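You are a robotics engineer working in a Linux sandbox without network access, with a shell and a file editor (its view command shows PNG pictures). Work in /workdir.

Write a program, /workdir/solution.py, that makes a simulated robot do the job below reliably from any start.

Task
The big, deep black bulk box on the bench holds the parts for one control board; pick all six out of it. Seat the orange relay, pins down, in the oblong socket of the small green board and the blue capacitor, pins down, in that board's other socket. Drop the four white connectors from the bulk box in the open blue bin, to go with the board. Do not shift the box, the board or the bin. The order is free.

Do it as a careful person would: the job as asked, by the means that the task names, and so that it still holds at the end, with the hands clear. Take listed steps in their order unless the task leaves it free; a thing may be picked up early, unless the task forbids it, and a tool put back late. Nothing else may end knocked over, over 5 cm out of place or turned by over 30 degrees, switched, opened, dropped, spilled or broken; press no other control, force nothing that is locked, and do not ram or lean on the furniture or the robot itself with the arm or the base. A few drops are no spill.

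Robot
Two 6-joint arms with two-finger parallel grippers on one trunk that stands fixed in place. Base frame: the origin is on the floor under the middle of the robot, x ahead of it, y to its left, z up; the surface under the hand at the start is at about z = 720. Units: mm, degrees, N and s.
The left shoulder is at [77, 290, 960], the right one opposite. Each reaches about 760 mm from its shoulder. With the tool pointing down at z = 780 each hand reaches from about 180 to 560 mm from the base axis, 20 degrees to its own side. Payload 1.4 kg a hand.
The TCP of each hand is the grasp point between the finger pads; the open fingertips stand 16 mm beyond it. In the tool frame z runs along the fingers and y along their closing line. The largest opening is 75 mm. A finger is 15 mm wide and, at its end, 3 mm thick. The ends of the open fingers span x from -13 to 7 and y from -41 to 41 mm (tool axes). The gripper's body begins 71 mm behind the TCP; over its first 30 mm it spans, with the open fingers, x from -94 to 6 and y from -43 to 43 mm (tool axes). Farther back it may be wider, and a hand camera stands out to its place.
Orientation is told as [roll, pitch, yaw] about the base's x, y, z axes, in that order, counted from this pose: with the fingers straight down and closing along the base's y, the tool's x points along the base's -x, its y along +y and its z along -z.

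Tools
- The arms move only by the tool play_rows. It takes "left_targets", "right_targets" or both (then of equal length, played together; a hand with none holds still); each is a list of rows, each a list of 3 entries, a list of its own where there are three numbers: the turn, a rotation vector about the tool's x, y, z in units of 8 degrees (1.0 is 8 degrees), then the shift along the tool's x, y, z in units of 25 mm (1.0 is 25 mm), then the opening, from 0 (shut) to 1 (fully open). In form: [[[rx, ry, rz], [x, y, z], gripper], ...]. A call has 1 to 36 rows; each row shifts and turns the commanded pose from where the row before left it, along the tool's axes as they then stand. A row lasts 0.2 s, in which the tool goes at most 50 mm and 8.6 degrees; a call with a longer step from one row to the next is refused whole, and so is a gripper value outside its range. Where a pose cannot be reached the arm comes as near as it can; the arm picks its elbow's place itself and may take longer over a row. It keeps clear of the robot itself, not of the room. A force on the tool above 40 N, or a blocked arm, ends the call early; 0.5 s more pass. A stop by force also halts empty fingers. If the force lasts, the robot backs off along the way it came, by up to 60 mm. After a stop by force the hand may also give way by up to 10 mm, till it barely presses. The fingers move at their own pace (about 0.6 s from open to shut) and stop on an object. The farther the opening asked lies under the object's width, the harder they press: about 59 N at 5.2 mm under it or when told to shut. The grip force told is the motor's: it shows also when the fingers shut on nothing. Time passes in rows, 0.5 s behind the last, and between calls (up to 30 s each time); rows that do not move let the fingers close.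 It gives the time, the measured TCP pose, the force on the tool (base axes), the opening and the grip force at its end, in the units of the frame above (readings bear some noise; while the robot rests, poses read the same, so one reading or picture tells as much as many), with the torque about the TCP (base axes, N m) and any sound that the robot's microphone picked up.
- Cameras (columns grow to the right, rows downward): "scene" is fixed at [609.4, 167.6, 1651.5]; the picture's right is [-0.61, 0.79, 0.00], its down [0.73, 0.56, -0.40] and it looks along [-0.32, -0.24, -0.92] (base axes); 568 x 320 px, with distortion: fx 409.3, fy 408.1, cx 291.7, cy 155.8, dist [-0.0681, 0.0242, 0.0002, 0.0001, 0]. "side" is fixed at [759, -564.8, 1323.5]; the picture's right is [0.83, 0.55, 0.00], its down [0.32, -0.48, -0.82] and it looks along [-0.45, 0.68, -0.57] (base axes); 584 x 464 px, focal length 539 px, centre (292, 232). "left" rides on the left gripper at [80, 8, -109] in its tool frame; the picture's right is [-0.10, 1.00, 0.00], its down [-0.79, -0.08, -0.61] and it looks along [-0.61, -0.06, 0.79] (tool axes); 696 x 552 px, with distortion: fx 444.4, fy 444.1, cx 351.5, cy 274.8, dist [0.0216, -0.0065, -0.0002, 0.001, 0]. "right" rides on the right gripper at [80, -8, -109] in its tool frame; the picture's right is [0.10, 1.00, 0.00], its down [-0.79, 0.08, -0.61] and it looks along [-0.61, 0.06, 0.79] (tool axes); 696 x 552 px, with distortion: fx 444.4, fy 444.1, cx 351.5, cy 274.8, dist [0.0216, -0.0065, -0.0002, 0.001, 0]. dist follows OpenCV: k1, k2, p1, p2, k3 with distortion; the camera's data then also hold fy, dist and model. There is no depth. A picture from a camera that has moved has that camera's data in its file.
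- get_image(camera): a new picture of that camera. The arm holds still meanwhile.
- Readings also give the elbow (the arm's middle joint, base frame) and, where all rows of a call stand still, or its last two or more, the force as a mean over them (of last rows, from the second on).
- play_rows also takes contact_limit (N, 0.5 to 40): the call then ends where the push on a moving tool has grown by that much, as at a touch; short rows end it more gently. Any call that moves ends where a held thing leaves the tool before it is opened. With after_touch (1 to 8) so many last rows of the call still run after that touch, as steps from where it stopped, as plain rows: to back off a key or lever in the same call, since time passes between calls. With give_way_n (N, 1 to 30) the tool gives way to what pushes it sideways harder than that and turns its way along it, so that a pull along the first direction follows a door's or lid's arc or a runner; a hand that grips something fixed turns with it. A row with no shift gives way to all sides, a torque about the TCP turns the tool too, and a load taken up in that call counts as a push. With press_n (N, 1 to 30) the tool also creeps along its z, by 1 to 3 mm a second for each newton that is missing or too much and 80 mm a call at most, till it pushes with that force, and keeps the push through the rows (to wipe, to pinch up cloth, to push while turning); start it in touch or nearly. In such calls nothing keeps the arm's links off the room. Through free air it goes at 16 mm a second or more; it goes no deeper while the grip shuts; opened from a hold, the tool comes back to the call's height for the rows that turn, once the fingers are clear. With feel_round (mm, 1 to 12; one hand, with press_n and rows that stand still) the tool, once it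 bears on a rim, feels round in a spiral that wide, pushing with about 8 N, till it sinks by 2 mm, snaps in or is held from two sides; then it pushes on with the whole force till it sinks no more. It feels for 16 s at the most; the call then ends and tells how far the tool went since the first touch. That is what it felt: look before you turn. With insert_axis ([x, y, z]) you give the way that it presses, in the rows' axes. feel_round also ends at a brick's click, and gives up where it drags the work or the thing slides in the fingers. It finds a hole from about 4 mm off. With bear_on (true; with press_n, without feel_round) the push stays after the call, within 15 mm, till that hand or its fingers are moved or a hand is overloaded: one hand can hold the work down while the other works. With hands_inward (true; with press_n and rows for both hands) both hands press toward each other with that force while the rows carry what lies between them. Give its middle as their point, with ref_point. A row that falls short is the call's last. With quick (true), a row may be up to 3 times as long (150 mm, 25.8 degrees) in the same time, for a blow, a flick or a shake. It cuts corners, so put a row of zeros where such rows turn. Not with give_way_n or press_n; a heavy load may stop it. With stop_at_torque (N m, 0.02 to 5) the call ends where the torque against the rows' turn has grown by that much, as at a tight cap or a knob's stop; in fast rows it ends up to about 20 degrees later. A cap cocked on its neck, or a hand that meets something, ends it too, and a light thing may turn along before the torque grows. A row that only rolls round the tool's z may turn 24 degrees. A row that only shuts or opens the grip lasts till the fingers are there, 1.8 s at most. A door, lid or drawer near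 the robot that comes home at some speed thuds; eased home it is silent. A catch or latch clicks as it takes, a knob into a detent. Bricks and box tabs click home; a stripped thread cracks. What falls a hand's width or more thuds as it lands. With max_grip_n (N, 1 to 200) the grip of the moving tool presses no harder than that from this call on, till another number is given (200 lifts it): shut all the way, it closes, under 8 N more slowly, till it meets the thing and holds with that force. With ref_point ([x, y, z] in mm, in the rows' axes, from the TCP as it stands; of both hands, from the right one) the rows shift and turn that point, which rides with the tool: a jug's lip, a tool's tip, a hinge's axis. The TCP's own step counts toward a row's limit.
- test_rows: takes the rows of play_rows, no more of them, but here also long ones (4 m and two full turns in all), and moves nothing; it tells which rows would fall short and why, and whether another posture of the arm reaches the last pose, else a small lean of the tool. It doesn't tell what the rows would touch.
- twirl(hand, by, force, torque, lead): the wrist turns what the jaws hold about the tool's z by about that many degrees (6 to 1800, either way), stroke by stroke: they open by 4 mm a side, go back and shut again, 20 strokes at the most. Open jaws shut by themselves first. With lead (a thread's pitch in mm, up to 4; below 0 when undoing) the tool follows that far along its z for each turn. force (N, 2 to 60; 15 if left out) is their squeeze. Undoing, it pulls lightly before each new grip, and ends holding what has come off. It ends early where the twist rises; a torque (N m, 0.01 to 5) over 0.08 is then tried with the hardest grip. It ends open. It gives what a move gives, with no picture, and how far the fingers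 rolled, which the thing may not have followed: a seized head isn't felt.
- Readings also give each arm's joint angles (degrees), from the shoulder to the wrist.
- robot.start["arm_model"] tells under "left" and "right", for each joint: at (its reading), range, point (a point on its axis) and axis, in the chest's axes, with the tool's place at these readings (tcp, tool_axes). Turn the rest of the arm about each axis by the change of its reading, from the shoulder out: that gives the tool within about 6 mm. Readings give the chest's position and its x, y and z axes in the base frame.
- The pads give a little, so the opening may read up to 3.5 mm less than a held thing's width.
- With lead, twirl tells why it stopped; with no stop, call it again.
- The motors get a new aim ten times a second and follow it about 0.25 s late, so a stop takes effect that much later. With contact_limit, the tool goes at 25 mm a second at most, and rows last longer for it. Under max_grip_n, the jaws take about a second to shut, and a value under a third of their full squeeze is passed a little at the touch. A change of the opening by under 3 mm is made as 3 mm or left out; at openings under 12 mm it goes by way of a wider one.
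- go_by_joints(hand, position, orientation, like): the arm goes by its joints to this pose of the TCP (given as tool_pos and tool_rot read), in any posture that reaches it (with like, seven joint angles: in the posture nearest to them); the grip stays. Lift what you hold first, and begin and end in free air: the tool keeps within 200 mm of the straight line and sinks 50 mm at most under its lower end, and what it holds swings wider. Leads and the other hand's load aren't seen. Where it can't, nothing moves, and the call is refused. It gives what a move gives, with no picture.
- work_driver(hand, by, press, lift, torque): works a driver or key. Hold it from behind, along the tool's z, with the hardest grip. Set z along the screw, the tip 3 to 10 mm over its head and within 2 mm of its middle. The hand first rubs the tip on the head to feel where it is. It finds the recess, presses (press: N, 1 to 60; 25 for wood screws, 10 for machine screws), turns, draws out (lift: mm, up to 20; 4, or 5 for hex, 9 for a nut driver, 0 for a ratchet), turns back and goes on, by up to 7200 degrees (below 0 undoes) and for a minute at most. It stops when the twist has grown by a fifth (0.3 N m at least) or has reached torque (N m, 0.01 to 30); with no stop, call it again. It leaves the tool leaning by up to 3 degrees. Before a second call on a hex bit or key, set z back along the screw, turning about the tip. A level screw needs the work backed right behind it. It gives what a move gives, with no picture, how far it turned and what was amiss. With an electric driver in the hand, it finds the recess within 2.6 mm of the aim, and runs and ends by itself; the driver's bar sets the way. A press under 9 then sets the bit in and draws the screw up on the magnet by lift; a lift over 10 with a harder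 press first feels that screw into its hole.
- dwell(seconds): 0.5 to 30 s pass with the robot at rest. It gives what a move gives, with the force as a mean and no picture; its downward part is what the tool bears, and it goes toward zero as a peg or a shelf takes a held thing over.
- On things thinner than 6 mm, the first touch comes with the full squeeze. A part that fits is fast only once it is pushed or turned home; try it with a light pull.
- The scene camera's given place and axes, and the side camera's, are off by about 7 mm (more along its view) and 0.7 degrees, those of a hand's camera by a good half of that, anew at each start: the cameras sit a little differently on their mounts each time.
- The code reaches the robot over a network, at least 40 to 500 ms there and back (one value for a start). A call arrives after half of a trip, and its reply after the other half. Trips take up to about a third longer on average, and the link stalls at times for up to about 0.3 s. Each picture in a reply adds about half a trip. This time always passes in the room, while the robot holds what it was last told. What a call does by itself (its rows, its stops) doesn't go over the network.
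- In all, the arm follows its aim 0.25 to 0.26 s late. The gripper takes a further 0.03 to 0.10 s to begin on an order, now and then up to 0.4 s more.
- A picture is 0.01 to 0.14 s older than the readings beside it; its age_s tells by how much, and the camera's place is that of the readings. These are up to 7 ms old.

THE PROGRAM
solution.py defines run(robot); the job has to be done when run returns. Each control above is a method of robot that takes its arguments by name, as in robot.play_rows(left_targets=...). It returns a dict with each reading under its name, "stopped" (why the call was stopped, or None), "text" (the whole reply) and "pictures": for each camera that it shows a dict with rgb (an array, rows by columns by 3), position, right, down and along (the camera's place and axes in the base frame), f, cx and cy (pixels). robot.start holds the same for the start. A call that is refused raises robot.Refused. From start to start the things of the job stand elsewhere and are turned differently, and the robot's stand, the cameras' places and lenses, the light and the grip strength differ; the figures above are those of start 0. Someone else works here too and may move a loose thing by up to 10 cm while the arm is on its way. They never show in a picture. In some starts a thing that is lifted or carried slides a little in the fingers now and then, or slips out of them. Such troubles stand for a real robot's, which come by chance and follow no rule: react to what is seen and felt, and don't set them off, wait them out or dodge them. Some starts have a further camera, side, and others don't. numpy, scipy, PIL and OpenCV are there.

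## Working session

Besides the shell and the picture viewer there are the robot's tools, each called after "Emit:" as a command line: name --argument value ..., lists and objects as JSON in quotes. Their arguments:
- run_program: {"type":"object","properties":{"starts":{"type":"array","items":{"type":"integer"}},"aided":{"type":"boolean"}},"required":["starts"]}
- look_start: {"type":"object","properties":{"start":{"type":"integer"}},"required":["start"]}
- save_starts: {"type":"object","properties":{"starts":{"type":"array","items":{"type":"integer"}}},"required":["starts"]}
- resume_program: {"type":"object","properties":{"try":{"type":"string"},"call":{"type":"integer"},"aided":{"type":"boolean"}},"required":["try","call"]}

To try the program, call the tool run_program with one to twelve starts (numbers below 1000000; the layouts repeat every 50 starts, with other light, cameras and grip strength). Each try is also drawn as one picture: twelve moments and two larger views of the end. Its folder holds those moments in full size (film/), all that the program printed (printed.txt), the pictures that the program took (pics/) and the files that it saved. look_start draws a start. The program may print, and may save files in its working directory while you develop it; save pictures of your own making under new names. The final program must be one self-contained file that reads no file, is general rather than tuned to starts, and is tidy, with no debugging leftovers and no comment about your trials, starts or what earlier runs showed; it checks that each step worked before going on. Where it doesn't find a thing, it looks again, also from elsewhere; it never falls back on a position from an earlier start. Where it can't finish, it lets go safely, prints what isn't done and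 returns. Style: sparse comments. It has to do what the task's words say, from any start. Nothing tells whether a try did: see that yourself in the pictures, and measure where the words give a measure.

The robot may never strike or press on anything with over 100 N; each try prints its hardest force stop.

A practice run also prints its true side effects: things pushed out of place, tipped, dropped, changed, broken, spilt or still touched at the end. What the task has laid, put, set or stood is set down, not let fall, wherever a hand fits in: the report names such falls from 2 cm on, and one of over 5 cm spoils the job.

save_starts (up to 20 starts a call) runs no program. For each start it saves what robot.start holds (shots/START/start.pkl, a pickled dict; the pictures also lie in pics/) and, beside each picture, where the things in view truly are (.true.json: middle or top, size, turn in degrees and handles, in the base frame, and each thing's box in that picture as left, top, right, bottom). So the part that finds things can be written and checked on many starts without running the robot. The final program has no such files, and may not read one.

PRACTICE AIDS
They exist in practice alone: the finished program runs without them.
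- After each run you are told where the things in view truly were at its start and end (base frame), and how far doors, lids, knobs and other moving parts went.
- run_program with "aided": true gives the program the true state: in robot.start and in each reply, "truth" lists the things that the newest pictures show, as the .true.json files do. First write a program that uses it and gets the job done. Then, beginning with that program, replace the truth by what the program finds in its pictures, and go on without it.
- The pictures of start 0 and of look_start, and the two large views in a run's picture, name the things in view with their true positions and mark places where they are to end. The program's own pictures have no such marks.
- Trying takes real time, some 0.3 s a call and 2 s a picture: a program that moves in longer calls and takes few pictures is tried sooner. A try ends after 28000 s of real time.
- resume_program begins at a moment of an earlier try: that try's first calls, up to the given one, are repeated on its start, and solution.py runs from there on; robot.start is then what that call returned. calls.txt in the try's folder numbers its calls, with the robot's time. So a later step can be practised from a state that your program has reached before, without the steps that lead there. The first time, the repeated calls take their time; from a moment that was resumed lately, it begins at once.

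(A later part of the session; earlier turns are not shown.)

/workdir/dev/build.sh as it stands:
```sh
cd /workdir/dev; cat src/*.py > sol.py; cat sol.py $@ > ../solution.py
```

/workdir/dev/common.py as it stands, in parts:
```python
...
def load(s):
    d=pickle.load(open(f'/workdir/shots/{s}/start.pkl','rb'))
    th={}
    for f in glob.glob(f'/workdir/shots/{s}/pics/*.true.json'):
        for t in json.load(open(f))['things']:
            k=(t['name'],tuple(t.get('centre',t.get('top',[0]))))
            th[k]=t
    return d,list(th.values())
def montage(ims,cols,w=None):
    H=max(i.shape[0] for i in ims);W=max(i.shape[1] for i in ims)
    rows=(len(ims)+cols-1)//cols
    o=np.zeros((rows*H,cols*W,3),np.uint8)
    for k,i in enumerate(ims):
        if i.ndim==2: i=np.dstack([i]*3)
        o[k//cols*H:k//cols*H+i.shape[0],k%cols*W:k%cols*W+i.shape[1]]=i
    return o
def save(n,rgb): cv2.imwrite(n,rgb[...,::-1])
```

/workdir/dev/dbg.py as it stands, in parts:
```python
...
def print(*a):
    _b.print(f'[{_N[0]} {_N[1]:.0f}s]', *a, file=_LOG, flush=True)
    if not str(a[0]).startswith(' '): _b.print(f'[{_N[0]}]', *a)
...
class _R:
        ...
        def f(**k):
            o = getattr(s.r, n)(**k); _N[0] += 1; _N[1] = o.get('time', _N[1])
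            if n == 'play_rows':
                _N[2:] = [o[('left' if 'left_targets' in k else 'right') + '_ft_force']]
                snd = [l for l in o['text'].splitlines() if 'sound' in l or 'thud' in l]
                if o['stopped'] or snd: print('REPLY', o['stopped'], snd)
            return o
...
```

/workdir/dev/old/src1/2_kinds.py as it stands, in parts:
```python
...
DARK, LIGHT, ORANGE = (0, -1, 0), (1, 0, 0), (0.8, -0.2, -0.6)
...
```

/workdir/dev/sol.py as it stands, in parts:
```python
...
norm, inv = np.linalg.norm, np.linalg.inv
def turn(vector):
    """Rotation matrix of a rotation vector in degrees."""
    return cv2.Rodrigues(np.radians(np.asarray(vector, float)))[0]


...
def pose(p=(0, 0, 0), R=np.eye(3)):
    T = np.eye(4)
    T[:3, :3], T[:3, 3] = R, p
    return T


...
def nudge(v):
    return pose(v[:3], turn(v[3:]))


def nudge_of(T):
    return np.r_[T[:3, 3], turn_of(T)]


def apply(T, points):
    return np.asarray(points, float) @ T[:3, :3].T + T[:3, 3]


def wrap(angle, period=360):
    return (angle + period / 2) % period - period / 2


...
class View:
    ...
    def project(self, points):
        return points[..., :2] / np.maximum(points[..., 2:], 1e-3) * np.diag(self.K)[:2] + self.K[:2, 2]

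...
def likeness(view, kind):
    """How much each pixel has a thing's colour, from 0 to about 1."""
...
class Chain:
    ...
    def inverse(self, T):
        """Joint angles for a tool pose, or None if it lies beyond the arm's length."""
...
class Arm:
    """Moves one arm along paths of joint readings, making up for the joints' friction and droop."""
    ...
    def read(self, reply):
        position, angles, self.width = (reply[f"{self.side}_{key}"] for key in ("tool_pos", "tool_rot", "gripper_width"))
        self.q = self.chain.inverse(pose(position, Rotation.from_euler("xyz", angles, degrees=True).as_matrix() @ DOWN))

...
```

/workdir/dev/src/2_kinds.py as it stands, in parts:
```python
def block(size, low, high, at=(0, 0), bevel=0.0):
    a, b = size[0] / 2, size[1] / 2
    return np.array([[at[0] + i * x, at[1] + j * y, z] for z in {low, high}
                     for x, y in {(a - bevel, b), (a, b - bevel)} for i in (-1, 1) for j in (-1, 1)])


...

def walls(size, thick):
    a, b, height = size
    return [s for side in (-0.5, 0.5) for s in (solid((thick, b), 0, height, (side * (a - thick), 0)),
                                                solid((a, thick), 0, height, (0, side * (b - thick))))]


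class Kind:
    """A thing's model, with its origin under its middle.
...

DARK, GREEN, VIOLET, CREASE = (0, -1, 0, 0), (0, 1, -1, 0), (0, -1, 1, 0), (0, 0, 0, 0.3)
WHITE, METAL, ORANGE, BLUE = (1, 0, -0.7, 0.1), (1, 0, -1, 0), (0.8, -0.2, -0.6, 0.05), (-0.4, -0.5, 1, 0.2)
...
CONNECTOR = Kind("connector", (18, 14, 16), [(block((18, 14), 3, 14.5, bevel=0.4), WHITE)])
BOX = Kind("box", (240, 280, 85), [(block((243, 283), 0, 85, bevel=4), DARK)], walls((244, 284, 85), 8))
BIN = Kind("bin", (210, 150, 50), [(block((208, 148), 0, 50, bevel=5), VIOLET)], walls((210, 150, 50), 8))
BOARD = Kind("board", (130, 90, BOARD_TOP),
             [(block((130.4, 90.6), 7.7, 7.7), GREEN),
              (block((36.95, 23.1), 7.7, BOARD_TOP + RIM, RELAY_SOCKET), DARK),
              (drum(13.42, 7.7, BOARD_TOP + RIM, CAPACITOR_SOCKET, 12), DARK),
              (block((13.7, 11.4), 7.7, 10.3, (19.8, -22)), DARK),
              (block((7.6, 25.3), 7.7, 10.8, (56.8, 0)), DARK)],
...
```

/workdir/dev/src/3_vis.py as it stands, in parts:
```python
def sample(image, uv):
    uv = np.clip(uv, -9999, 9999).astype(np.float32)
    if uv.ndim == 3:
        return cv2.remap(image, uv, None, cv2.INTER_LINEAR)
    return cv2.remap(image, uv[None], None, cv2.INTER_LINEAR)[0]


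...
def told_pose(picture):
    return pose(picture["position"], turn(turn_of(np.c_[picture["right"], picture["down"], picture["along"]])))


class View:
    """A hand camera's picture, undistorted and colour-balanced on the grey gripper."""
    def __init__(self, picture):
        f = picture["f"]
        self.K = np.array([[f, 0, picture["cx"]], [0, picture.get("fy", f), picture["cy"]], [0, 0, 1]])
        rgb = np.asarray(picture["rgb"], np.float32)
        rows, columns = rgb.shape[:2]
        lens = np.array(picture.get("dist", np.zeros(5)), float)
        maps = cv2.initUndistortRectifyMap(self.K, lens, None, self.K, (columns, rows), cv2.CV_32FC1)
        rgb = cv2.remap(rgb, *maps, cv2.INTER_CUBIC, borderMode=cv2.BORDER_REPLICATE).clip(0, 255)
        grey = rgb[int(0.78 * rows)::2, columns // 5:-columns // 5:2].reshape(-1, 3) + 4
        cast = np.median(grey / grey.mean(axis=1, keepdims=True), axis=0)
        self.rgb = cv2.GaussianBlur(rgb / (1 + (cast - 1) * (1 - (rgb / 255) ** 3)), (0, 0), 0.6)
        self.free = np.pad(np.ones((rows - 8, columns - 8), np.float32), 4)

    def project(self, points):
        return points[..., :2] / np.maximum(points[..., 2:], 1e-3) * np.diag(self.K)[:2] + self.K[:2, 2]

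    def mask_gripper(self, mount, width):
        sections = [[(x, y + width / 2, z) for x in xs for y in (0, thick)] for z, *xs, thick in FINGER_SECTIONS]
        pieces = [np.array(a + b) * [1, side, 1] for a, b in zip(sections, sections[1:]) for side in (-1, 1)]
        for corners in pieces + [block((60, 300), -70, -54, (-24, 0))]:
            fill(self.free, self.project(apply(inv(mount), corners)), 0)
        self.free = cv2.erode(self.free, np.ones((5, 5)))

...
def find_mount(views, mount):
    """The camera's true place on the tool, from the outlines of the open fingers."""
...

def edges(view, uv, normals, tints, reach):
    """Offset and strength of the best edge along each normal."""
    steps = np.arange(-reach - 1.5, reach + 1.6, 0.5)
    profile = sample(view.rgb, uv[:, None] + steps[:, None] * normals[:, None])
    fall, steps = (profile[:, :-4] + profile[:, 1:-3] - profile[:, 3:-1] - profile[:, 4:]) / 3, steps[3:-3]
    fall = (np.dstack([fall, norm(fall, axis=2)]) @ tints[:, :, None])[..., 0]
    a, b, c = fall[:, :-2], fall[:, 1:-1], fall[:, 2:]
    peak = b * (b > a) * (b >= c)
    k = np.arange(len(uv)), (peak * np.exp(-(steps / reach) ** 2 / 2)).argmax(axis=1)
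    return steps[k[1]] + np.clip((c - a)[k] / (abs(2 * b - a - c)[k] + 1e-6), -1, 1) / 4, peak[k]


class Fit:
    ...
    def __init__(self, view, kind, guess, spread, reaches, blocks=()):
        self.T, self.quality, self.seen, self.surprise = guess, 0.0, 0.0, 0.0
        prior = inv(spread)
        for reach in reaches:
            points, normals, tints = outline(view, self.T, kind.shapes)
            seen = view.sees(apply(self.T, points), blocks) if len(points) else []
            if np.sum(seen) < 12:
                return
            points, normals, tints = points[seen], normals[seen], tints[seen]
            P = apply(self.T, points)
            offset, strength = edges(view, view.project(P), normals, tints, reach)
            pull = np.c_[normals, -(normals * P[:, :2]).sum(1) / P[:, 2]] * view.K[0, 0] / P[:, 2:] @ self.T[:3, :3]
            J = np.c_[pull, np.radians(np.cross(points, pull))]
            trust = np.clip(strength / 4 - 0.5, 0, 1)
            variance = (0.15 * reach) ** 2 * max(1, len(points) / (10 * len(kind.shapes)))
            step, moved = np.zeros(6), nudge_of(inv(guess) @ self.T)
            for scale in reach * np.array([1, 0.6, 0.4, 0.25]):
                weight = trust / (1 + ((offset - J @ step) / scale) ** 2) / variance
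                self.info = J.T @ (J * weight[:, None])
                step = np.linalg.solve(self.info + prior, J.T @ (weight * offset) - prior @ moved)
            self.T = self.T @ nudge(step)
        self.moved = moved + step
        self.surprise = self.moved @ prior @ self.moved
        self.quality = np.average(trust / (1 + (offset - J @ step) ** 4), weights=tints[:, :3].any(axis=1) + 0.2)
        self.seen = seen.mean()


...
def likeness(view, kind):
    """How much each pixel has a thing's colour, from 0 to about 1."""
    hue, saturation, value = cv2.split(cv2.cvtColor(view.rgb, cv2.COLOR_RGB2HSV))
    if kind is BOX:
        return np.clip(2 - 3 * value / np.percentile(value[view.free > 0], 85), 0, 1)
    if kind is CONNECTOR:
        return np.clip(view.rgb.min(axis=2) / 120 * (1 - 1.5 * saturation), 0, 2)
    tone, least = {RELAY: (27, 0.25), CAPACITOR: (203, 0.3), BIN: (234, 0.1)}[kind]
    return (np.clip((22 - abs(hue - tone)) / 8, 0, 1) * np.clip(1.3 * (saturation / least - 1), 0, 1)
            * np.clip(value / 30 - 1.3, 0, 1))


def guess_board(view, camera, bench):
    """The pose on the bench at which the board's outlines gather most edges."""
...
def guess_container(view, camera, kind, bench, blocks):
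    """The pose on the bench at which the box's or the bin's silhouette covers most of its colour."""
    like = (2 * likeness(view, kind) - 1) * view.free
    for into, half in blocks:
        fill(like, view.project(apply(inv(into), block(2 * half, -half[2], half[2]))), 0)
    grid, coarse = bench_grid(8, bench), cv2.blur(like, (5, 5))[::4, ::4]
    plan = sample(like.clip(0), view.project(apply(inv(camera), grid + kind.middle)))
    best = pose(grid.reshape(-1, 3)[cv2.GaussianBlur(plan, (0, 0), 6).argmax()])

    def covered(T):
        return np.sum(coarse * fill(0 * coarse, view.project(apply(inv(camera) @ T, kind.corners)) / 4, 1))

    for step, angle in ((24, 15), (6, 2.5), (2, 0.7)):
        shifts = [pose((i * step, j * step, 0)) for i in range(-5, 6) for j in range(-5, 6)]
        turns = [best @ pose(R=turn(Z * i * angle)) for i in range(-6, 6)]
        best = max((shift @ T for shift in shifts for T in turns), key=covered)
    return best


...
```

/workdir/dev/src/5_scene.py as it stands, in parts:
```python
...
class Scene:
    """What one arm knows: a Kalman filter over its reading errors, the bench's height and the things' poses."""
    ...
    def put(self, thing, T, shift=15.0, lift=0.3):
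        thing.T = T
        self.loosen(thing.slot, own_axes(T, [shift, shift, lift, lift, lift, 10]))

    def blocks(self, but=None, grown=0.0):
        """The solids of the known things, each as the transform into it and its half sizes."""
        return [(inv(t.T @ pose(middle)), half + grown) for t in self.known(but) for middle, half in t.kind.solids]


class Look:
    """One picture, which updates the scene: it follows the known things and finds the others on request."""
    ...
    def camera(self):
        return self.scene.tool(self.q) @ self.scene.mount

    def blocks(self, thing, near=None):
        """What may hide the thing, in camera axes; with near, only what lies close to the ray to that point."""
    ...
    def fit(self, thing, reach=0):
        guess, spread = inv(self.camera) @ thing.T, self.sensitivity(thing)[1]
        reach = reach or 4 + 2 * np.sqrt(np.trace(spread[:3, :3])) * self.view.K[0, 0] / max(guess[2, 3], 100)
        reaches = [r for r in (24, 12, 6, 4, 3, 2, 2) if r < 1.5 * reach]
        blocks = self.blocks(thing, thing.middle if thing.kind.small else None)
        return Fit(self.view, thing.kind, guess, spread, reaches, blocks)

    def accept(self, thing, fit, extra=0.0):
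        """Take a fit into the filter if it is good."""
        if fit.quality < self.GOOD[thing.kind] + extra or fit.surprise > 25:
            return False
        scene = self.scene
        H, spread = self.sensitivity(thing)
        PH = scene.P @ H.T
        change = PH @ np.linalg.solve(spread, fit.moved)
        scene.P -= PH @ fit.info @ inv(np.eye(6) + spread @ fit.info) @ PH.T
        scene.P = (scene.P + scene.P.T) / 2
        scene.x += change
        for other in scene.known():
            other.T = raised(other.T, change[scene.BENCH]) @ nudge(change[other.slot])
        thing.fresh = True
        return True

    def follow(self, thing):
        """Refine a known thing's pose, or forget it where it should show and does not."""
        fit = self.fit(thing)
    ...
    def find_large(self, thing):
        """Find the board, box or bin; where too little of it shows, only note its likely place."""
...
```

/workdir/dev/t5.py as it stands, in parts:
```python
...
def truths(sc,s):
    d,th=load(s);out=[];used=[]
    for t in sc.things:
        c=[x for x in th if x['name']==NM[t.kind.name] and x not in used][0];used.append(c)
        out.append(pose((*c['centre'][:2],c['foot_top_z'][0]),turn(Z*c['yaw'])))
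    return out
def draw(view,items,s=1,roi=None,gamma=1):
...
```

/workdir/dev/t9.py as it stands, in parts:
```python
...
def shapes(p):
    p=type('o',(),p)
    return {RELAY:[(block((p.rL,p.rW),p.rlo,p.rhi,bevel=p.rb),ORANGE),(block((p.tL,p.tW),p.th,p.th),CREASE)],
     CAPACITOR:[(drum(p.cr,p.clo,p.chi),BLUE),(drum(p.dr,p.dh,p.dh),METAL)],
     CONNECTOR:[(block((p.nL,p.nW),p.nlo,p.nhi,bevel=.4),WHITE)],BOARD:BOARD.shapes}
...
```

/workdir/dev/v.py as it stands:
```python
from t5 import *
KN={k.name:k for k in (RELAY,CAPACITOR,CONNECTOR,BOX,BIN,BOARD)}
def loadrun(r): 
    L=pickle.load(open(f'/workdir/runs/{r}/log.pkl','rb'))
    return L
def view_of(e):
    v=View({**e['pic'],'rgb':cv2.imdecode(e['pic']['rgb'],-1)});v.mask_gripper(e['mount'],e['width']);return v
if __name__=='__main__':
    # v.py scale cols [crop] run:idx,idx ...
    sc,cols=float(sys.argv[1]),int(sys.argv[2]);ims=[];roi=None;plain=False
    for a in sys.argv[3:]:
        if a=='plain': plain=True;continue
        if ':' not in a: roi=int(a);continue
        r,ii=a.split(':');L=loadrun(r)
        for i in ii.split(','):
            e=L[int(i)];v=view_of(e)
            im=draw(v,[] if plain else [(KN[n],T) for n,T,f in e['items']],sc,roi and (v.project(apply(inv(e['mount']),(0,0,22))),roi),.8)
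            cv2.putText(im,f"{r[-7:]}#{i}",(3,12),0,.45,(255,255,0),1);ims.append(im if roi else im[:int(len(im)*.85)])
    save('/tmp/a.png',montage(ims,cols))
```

View /tmp/a.png

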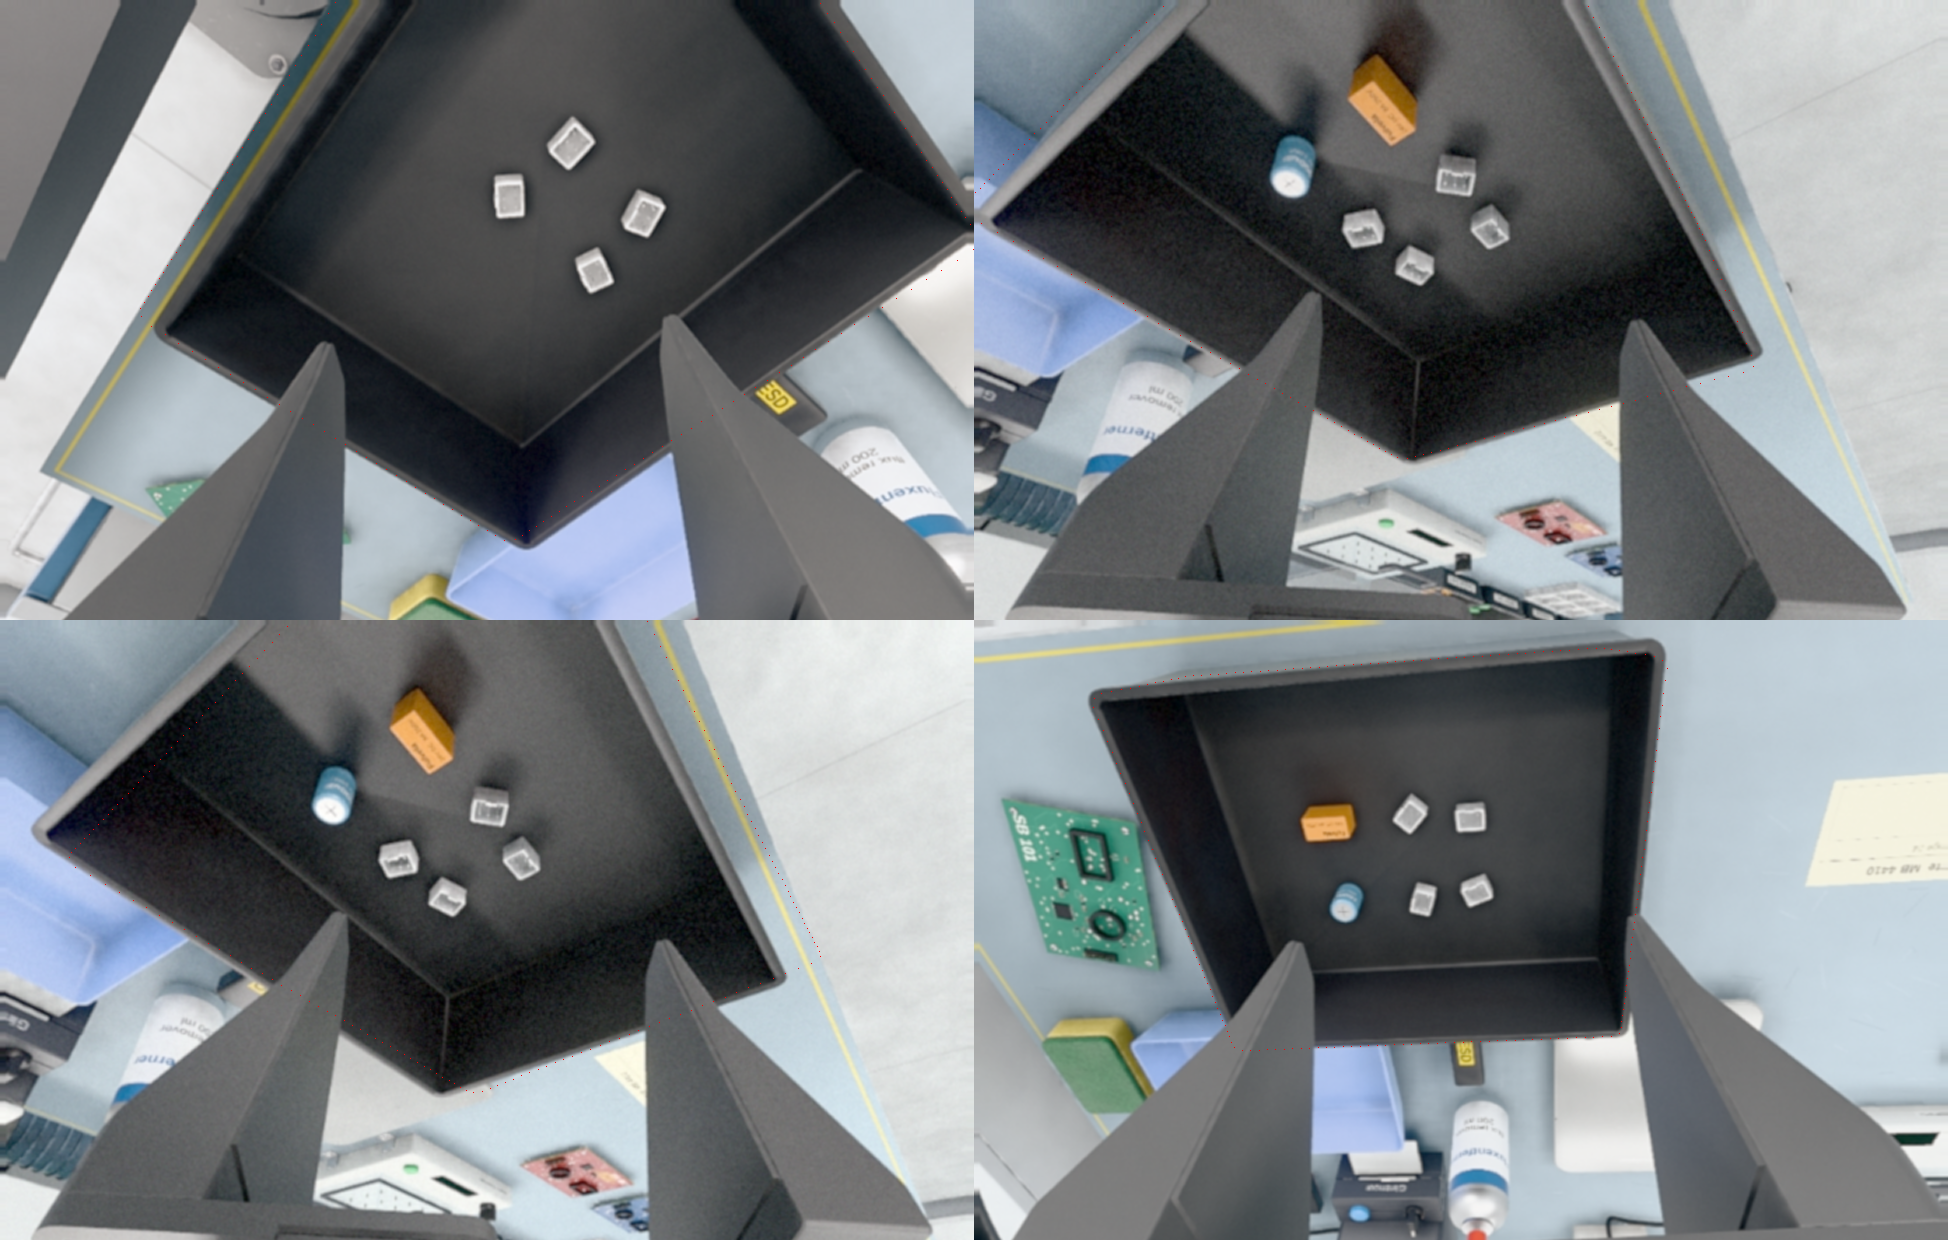

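```bash
cd /workdir/dev; python3 - <<'E'
def sub(p,*prs):
    s=open(p).read()
    for a,b in zip(prs[::2],prs[1::2]):
        assert s.count(a)==1,(p,a,s.count(a)); s=s.replace(a,b)
    open(p,'w').write(s)
import inspect;open('ed.py','w').write('''def sub(p,*prs):
    s=open(p).read()
    for a,b in zip(prs[::2],prs[1::2]):
        assert s.count(a)==1,(p,a,s.count(a)); s=s.replace(a,b)
    open(p,'w').write(s)
''')
sub('src/2_kinds.py','''BOX = Kind("box", (240, 280, 85), [(block((243, 283), 0, 85, bevel=4), DARK)], walls((244, 284, 85), 8))
BIN = Kind("bin", (210, 150, 50), [(block((208, 148), 0, 50, bevel=5), VIOLET)], walls((210, 150, 50), 8))''',
'''BOX = Kind("box", (240, 280, 85), [(tub((244, 284), 84, 20), DARK)], walls((244, 284, 85), 8))
BIN = Kind("bin", (210, 150, 50), [(tub((213, 153), 48.5, 12), VIOLET)], walls((212, 152, 50), 8))''',
'''def walls(''','''def tub(size, height, taper):
    return np.r_[block(size, height - 5, height, bevel=4), block(np.subtract(size, taper), 0, 0, bevel=4)]


def walls(''')
sub('src/3_vis.py','''        return np.clip(2 - 3 * value / np.percentile(value[view.free > 0], 85), 0, 1)
''','''        return (np.clip(2 - 3 * value / np.percentile(value[view.free > 0], 85), 0, 1)
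                * np.clip(2.5 - (view.rgb[..., 2] - view.rgb[..., 0]) / 7, 0, 1))
''',
'''    """The pose on the bench at which the box's or the bin's silhouette covers most of its colour."""''',
'''    """Two poses, a quarter turn apart, at which the box's or the bin's silhouette covers most of its colour."""''',
'''apply(inv(camera) @ T, kind.corners)) / 4, 1))

    for step, angle in ((24, 15), (6, 2.5), (2, 0.7)):
        shifts = [pose((i * step, j * step, 0)) for i in range(-5, 6) for j in range(-5, 6)]
        turns = [best @ pose(R=turn(Z * i * angle)) for i in range(-6, 6)]
        best = max((shift @ T for shift in shifts for T in turns), key=covered)
    return best
''','''apply(inv(camera) @ T, kind.shapes[0][0])) / 4, 1))

    def improved(T, step, angle):
        moves = itertools.product(range(-4, 5), repeat=3)
        return max((pose((i * step, j * step, 0)) @ T @ pose(R=turn(Z * k * angle)) for i, j, k in moves), key=covered)

    best = improved(best, 30, 11)
    return [improved(improved(best @ pose(R=turn(Z * yaw)), 8, 3), 2, 0.8) for yaw in (0, 90)]
''')
sub('src/5_scene.py','''        scene = self.scene
        if thing.kind is BOARD:
            guess = guess_board(self.view, self.camera, scene.bench)
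        else:
            guess = guess_container(self.view, self.camera, thing.kind, scene.bench, self.blocks(thing))
        scene.put(thing, guess, 30, 0.1)
        fit = self.fit(thing, 6 if thing.kind is BOARD else 12)
        if fit.seen < 0.55 or not self.accept(thing, fit, 0.1):
''','''        scene = self.scene

        def tried(guess):
            scene.put(thing, guess, 30, 0.1)
            return self.fit(thing, 6 if thing.kind is BOARD else 12)

        if thing.kind is BOARD:
            guess = guess_board(self.view, self.camera, scene.bench)
        else:
            guesses = guess_container(self.view, self.camera, thing.kind, scene.bench, self.blocks(thing))
            guess = max(guesses, key=lambda g: tried(g).quality)
        fit = tried(guess)
        if fit.seen < 0.55 or fit.quality < 0.72 or not self.accept(thing, fit):
''')
E
bash build.sh dbg.py; cat > t11.py <<'E'
from v import *
import collections,time
R=collections.defaultdict(list)
class FR:
    def __init__(s,st): s.start=st
def test(tag,s,h,pic,w,mount=None,kinds=(7,8)):
    st,_=load(s);a=Arm(FR(st),h);tm=inv(a.aim)@told_pose(st['pictures'][h])
    v=View(pic);mount=find_mount([v],tm) if mount is None else mount;v.mask_gripper(mount,w)
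    sc=Scene(a.chain,mount);TT=truths(sc,s);lk=Look(sc,v,a.chain.inverse(told_pose(pic)@inv(tm)),0)
    for k in kinds:
        F=[];of=Look.fit
        lk.fit=lambda *a:(F.append(of(lk,*a)),F[-1])[1]
        t=sc.things[k];lk.find_large(t);f=F[-1];e=nudge_of(inv(TT[k])@lk.camera@f.T)
        R[tag,t.kind.name].append(f"{s}{'+' if t.T is not None else ' '}{f.quality*100:.0f}({min(g.quality for g in F)*100:.0f})/{f.seen*100:.0f}:{norm(e[:2]):.0f},{wrap(e[5],180):.0f}")
for r,ii in (('009_start3',(2,31,34,77)),('009_start4',(2,29,42,73)),('009_start18',(2,40,62)),('009_start2',(2,35,38))):
    L=loadrun(r)
    for i in ii: e=L[i];test('survey',int(r.split('start')[1]),e['side'],{**e['pic'],'rgb':cv2.imdecode(e['pic']['rgb'],-1)},e['width'],e['mount'])
for s in range(0,40,2):
    for h in('right','left'): test(h,s,h,load(s)[0]['pictures'][h],75)
for k in R: print(k,' | '.join(R[k]))
E
time python3 t11.py
```

```text
('survey', 'box') 3 67(54)/70:28,89 | 3 87(71)/38:20,1 | 3 99(53)/19:26,1 | 3 15(14)/26:514,65 | 4 69(54)/42:22,89 | 4+74(14)/60:20,1 | 4 11(11)/25:526,57 | 4 30(25)/14:501,1 | 18 70(57)/62:19,-88 | 18 72(57)/64:18,89 | 18 28(25)/21:529,68 | 2+74(52)/62:38,-89 | 2+94(12)/61:9,-2 | 2 18(16)/21:530,-29
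('survey', 'bin') 3 11(10)/30:42,-18 | 3 98(98)/8:155,2 | 3 37(15)/90:49,-90 | 3 38(36)/92:37,90 | 4 37(24)/18:100,-1 | 4 99(65)/8:24,3 | 4 7(6)/52:57,-34 | 4 38(8)/86:21,1 | 18 61(58)/22:81,-0 | 18 77(36)/40:74,88 | 18 32(8)/88:6,-3 | 2 27(21)/8:58,-20 | 2 96(18)/20:24,-3 | 2 8(5)/77:20,-22
('right', 'box') 0 65(60)/24:45,0 | 2 68(67)/24:21,1 | 4 78(77)/25:28,87 | 6 86(23)/40:27,-2 | 8 78(72)/24:46,88 | 10 54(50)/26:61,-88 | 12 79(66)/38:32,-0 | 14 81(53)/26:24,-2 | 16 87(37)/54:27,2 | 18 76(39)/28:35,2 | 20 94(91)/28:29,1 | 22 78(29)/34:25,-0 | 24 92(90)/28:27,1 | 26 82(81)/19:27,-90 | 28 84(83)/30:24,-5 | 30 49(41)/19:55,88 | 32 60(52)/36:22,-88 | 34+81(55)/64:13,-1 | 36 89(83)/47:27,2 | 38 65(59)/22:31,-1
('right', 'bin') 0 84(84)/32:19,-0 | 2 80(65)/37:26,1 | 4 14(6)/72:18,-21 | 6 70(61)/38:3,-2 | 8 81(59)/34:53,-89 | 10 73(56)/40:46,1 | 12+85(63)/66:18,0 | 14 78(76)/37:39,-90 | 16 62(17)/42:12,-87 | 18 72(64)/35:30,-9 | 20 93(91)/33:9,-89 | 22 65(21)/40:5,-89 | 24 86(86)/32:35,-88 | 26 87(86)/30:37,-87 | 28 7(7)/47:36,-23 | 30 51(38)/60:45,-90 | 32 76(60)/36:22,2 | 34 12(9)/73:27,-12 | 36 61(54)/55:12,-87 | 38 68(54)/34:9,-2
('left', 'box') 0+96(48)/67:6,-1 | 2 93(64)/42:3,-2 | 4 97(74)/40:9,1 | 6 66(59)/84:7,0 | 8 75(68)/34:52,-90 | 10 63(51)/78:8,2 | 12 84(41)/54:30,4 | 14 45(28)/76:7,-3 | 16 61(54)/82:21,-88 | 18 81(71)/40:73,88 | 20 78(60)/32:26,-4 | 22 91(60)/42:11,7 | 24 95(58)/46:14,0 | 26+88(50)/77:5,-1 | 28 59(38)/42:29,-1 | 30 96(48)/48:10,3 | 32 93(72)/35:0,-1 | 34+97(63)/86:5,0 | 36+94(66)/62:0,1 | 38+98(55)/74:1,-2
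('left', 'bin') 0 91(37)/22:15,-1 | 2 47(43)/25:86,87 | 4 50(47)/38:73,-89 | 6 70(37)/28:33,-88 | 8 49(31)/36:70,-89 | 10 93(92)/28:30,1 | 12 88(86)/30:80,-87 | 14 100(99)/20:54,88 | 16 46(38)/36:57,-83 | 18 28(27)/30:16,-89 | 20 52(8)/48:16,87 | 22 52(21)/35:70,-83 | 24 54(20)/32:103,-89 | 26 100(100)/8:55,-1 | 28 45(40)/46:34,-1 | 30 66(8)/44:25,3 | 32 61(12)/18:90,88 | 34 91(62)/46:20,1 | 36 94(35)/30:15,1 | 38 81(43)/32:16,-2
real	1m15.047s
user	1m9.745s
sys	0m4.418s
```

```bash
cd /workdir/dev; python3 - <<'E'
from ed import sub
sub('t11.py','''        R[tag,t.kind.name].append(''','''        if tag=='survey':
            import copy;w=copy.copy(v);w.rgb=v.rgb*.6+likeness(v,t.kind)[...,None]*[0,100,0]*v.free[...,None]
            im=draw(w,[],.7)
            for g,c in zip(F[:2],((255,0,0),(255,255,0))):
                for T,th in((g.T,2),(g.T@inv(nudge(getattr(g,'moved',np.zeros(6)))),1)): cv2.polylines(im,[cv2.convexHull((v.project(apply(T,t.kind.shapes[0][0]))*.7).astype(np.int32))],True,c,th)
            IM.append(im)
        R[tag,t.kind.name].append(''','R=coll','IM=[];R=coll',"e['width'],e['mount'])","e['width'],e['mount'],(7,) if i in ii[:2] else (8,))",'for s in range(0,40,2):',"save('/tmp/a.png',montage(IM,4))\nfor s in range(0,int(sys.argv[1]),2):")
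E
python3 t11.py 0
```

```text
('survey', 'box') 3 67(54)/70:28,89 | 3 87(71)/38:20,1 | 4 69(54)/42:22,89 | 4+74(14)/60:20,1 | 18 70(57)/62:19,-88 | 18 72(57)/64:18,89 | 2+74(52)/62:38,-89 | 2+94(12)/61:9,-2
('survey', 'bin') 3 37(15)/90:49,-90 | 3 38(36)/92:37,90 | 4 7(6)/52:57,-34 | 4 38(8)/86:21,1 | 18 32(8)/88:6,-3 | 2 8(5)/77:20,-22
```

View /tmp/a.png

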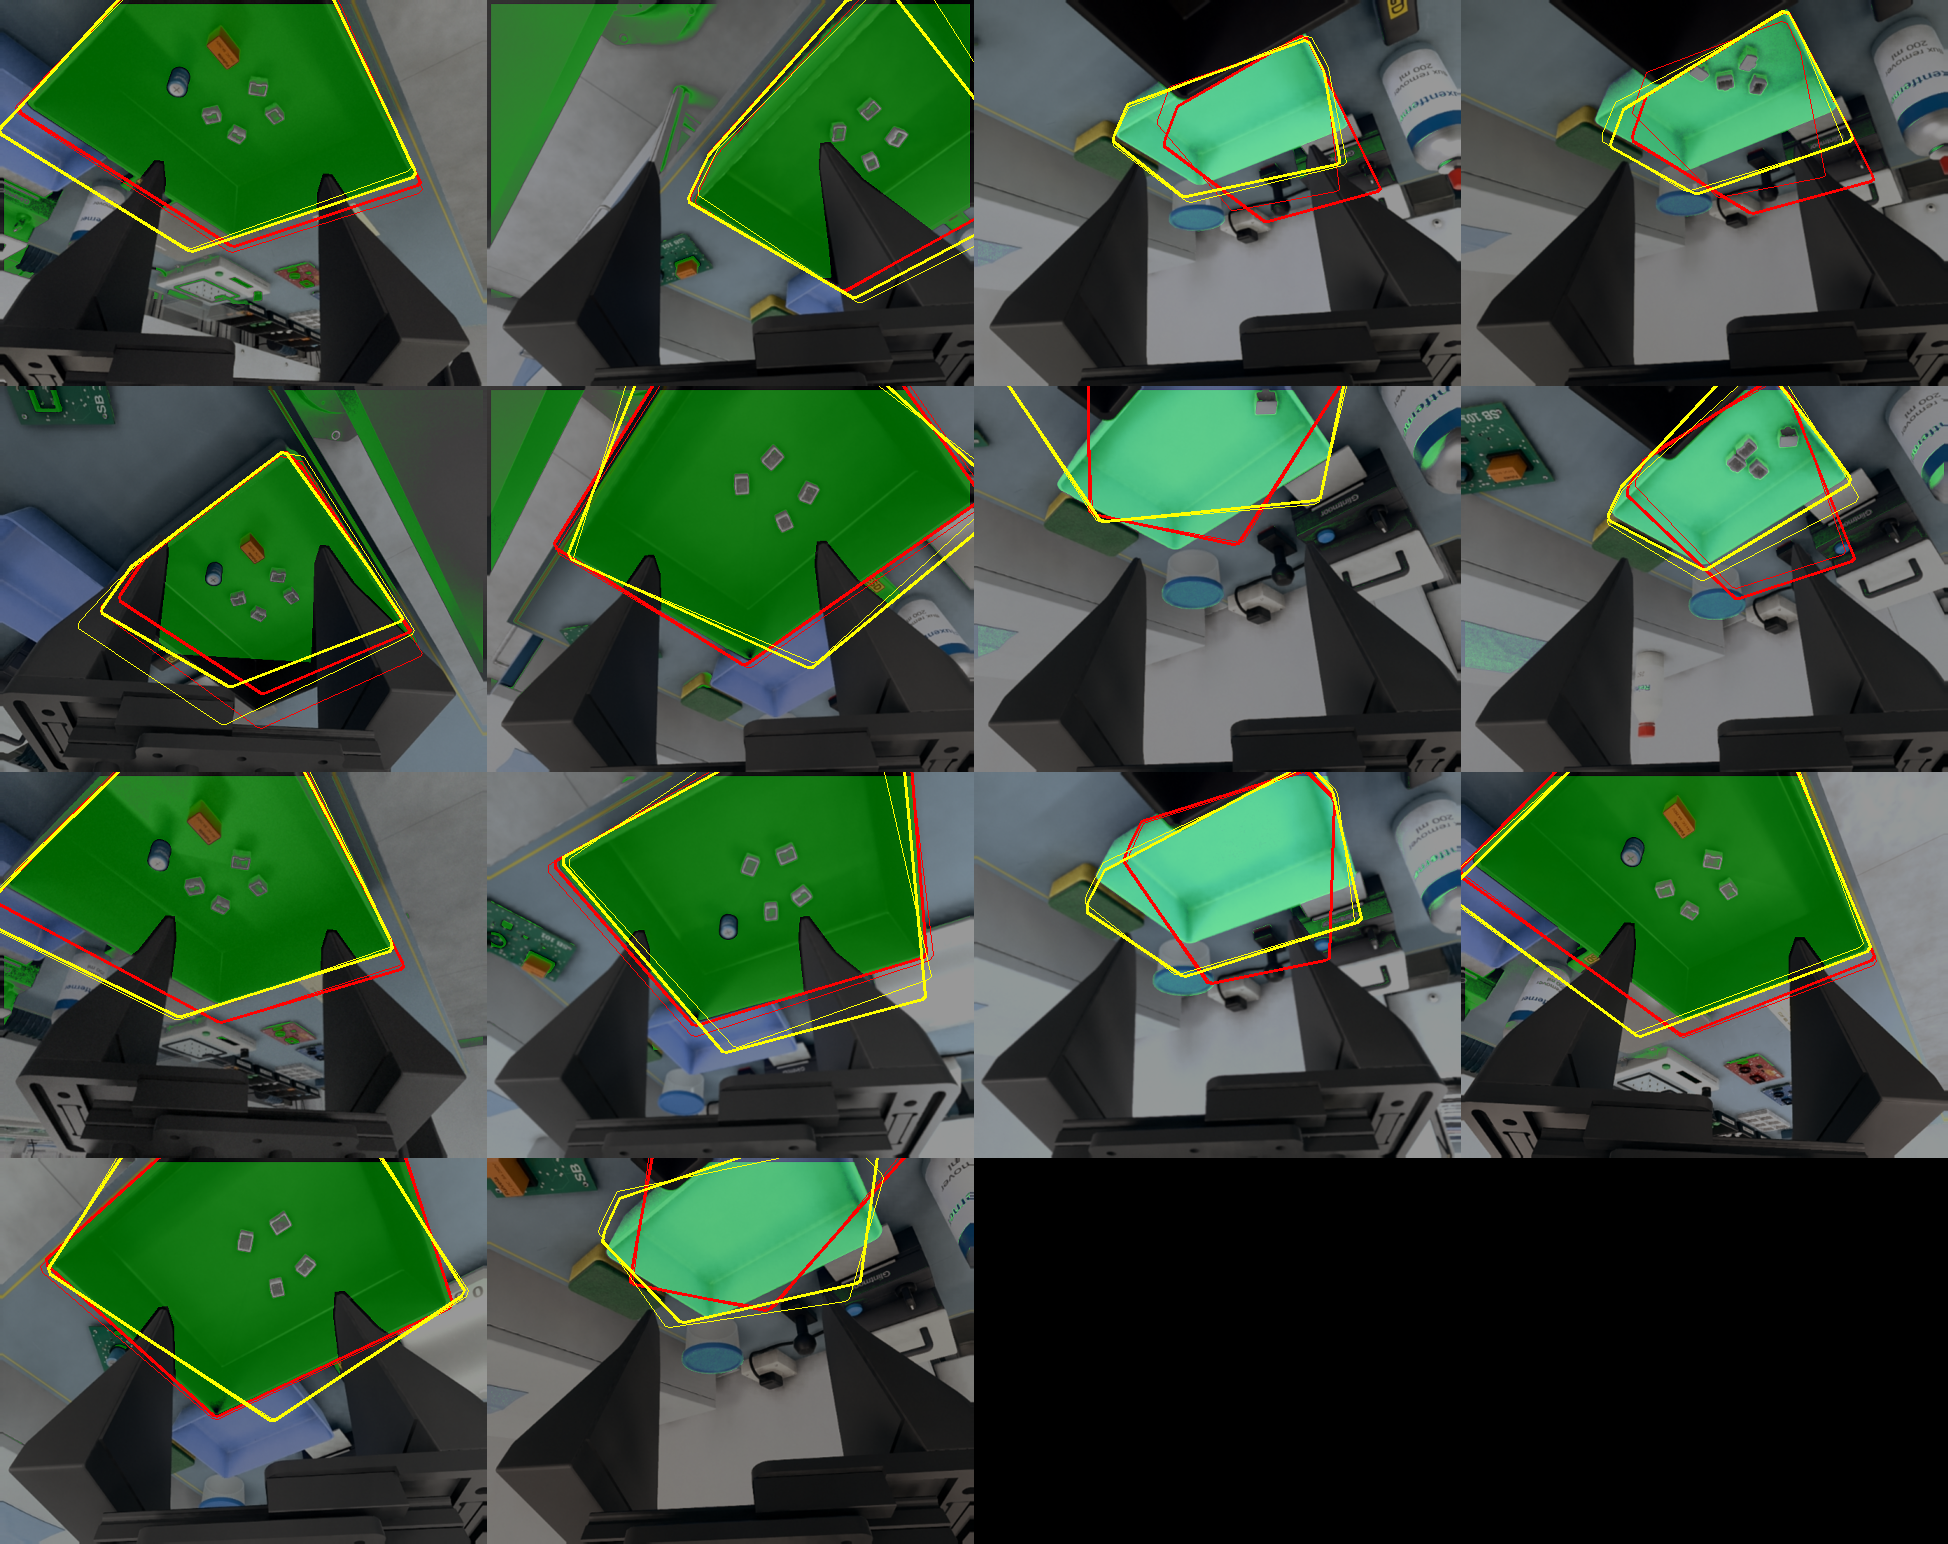

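```bash
cd /workdir/dev; python3 - <<'E'
from ed import sub
sub('src/3_vis.py','''def edges(view, uv, normals, tints, reach):''','''def edges(image, uv, normals, tints, reach):''',
'profile = sample(view.rgb, uv','profile = sample(image, uv',
'''        prior = inv(spread)
''','''        prior, image = inv(spread), view.masks.get(kind, view.rgb)
''','edges(view, view.project(P)','edges(image, view.project(P)',
'''np.float32), 4)

''','''np.float32), 4)
        self.masks = {kind: np.dstack([cv2.medianBlur(np.float32(40 * likeness(self, kind)), 5)] * 3) for kind in (BOX, BIN)}

''')
sub('src/2_kinds.py','84, 20), DARK)','84, 20), LIGHT)','12), VIOLET)','12), LIGHT)','DARK, GREEN, VIOLET, CREASE = (0, -1, 0, 0), (0, 1, -1, 0), (0, -1, 1, 0),','DARK, LIGHT, GREEN, CREASE = (0, -1, 0, 0), (0, 1, 0, 0), (0, 1, -1, 0),')
sub('src/5_scene.py','(24, 12, 6, 4, 3, 2, 2) if r < 1.5 * reach]','(72, 72, 48, 36, 24, 12, 6, 4, 3, 2, 2) if r < 1.5 * reach]',
'reach = reach or 4 + 2 * np.sqrt(np.trace(spread[:3, :3])) * self.view.K[0, 0] / max(guess[2, 3], 100)','reach = reach or min(4 + 2 * np.sqrt(np.trace(spread[:3, :3])) * self.view.K[0, 0] / max(guess[2, 3], 100), 20)',
'6 if thing.kind is BOARD else 12','6 if thing.kind is BOARD else 60')
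E
bash build.sh dbg.py; python3 t11.py 40
```

```text
('survey', 'box') 3+91(64)/70:2,-1 | 3 61(45)/40:11,1 | 4 94(90)/42:26,87 | 4+86(74)/61:6,0 | 18+76(59)/70:14,2 | 18+86(67)/67:12,-1 | 2+89(50)/66:4,1 | 2+85(54)/61:11,-2
('survey', 'bin') 3 40(19)/90:39,-90 | 3 40(25)/92:36,90 | 4+81(81)/70:14,-1 | 4+75(7)/86:5,-0 | 18 68(10)/82:14,-0 | 2+74(74)/71:13,-3
('right', 'box') 0 96(69)/24:36,0 | 2 89(88)/36:19,1 | 4 76(75)/26:20,86 | 6 85(83)/38:29,87 | 8 91(91)/25:25,-2 | 10 85(85)/32:19,-1 | 12 84(84)/44:30,-89 | 14 72(60)/32:21,-2 | 16 83(74)/55:27,3 | 18 51(50)/32:9,-87 | 20 94(93)/20:31,1 | 22 81(76)/38:24,-1 | 24 95(93)/28:21,1 | 26 97(92)/19:15,0 | 28 82(81)/28:7,85 | 30 80(78)/26:36,89 | 32 74(59)/42:12,2 | 34+81(66)/64:14,-0 | 36 89(85)/47:28,2 | 38 81(71)/30:44,-2
('right', 'bin') 0 65(64)/30:28,-0 | 2 68(55)/38:15,1 | 4 69(39)/76:8,-3 | 6 75(65)/33:40,-1 | 8 79(64)/38:55,89 | 10 71(59)/73:12,0 | 12+75(57)/66:18,-0 | 14 79(68)/36:27,-3 | 16 58(23)/46:73,87 | 18 65(14)/38:63,82 | 20 92(91)/32:7,-88 | 22 60(21)/45:27,88 | 24 86(85)/31:37,-88 | 26 85(85)/30:31,-86 | 28 73(8)/42:7,-5 | 30+74(54)/70:24,-0 | 32 74(63)/36:24,2 | 34+85(85)/80:9,0 | 36+77(52)/70:26,2 | 38 46(38)/34:15,-2
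('left', 'box') 0+93(90)/67:7,-1 | 2 92(91)/36:54,88 | 4 90(87)/32:60,-89 | 6+85(61)/86:13,0 | 8 87(86)/32:59,-89 | 10 61(44)/80:14,1 | 12 91(74)/38:83,-86 | 14 54(42)/78:21,-2 | 16+82(61)/80:18,2 | 18 89(87)/39:74,88 | 20 90(89)/26:70,87 | 22 85(82)/34:53,-83 | 24 91(88)/38:55,-90 | 26 70(46)/76:10,-1 | 28 88(87)/45:26,1 | 30 95(94)/40:46,-87 | 32 92(91)/28:53,89 | 34+90(74)/86:7,0 | 36+90(90)/62:2,1 | 38 91(88)/42:69,88
('left', 'bin') 0 88(35)/22:17,-0 | 2 50(40)/33:61,87 | 4 63(60)/45:46,-88 | 6 85(41)/33:22,1 | 8 62(51)/44:47,-88 | 10 93(92)/30:62,89 | 12 87(87)/32:84,-86 | 14 100(100)/20:55,88 | 16 77(46)/30:45,2 | 18 56(21)/40:17,-88 | 20 63(53)/57:30,-3 | 22 54(52)/38:62,-83 | 24 63(61)/55:19,-0 | 26 99(99)/23:64,87 | 28 62(42)/66:7,1 | 30 36(21)/40:36,-8 | 32 21(17)/16:48,-29 | 34 88(35)/46:24,1 | 36 97(37)/30:17,1 | 38 71(35)/31:56,-90
```

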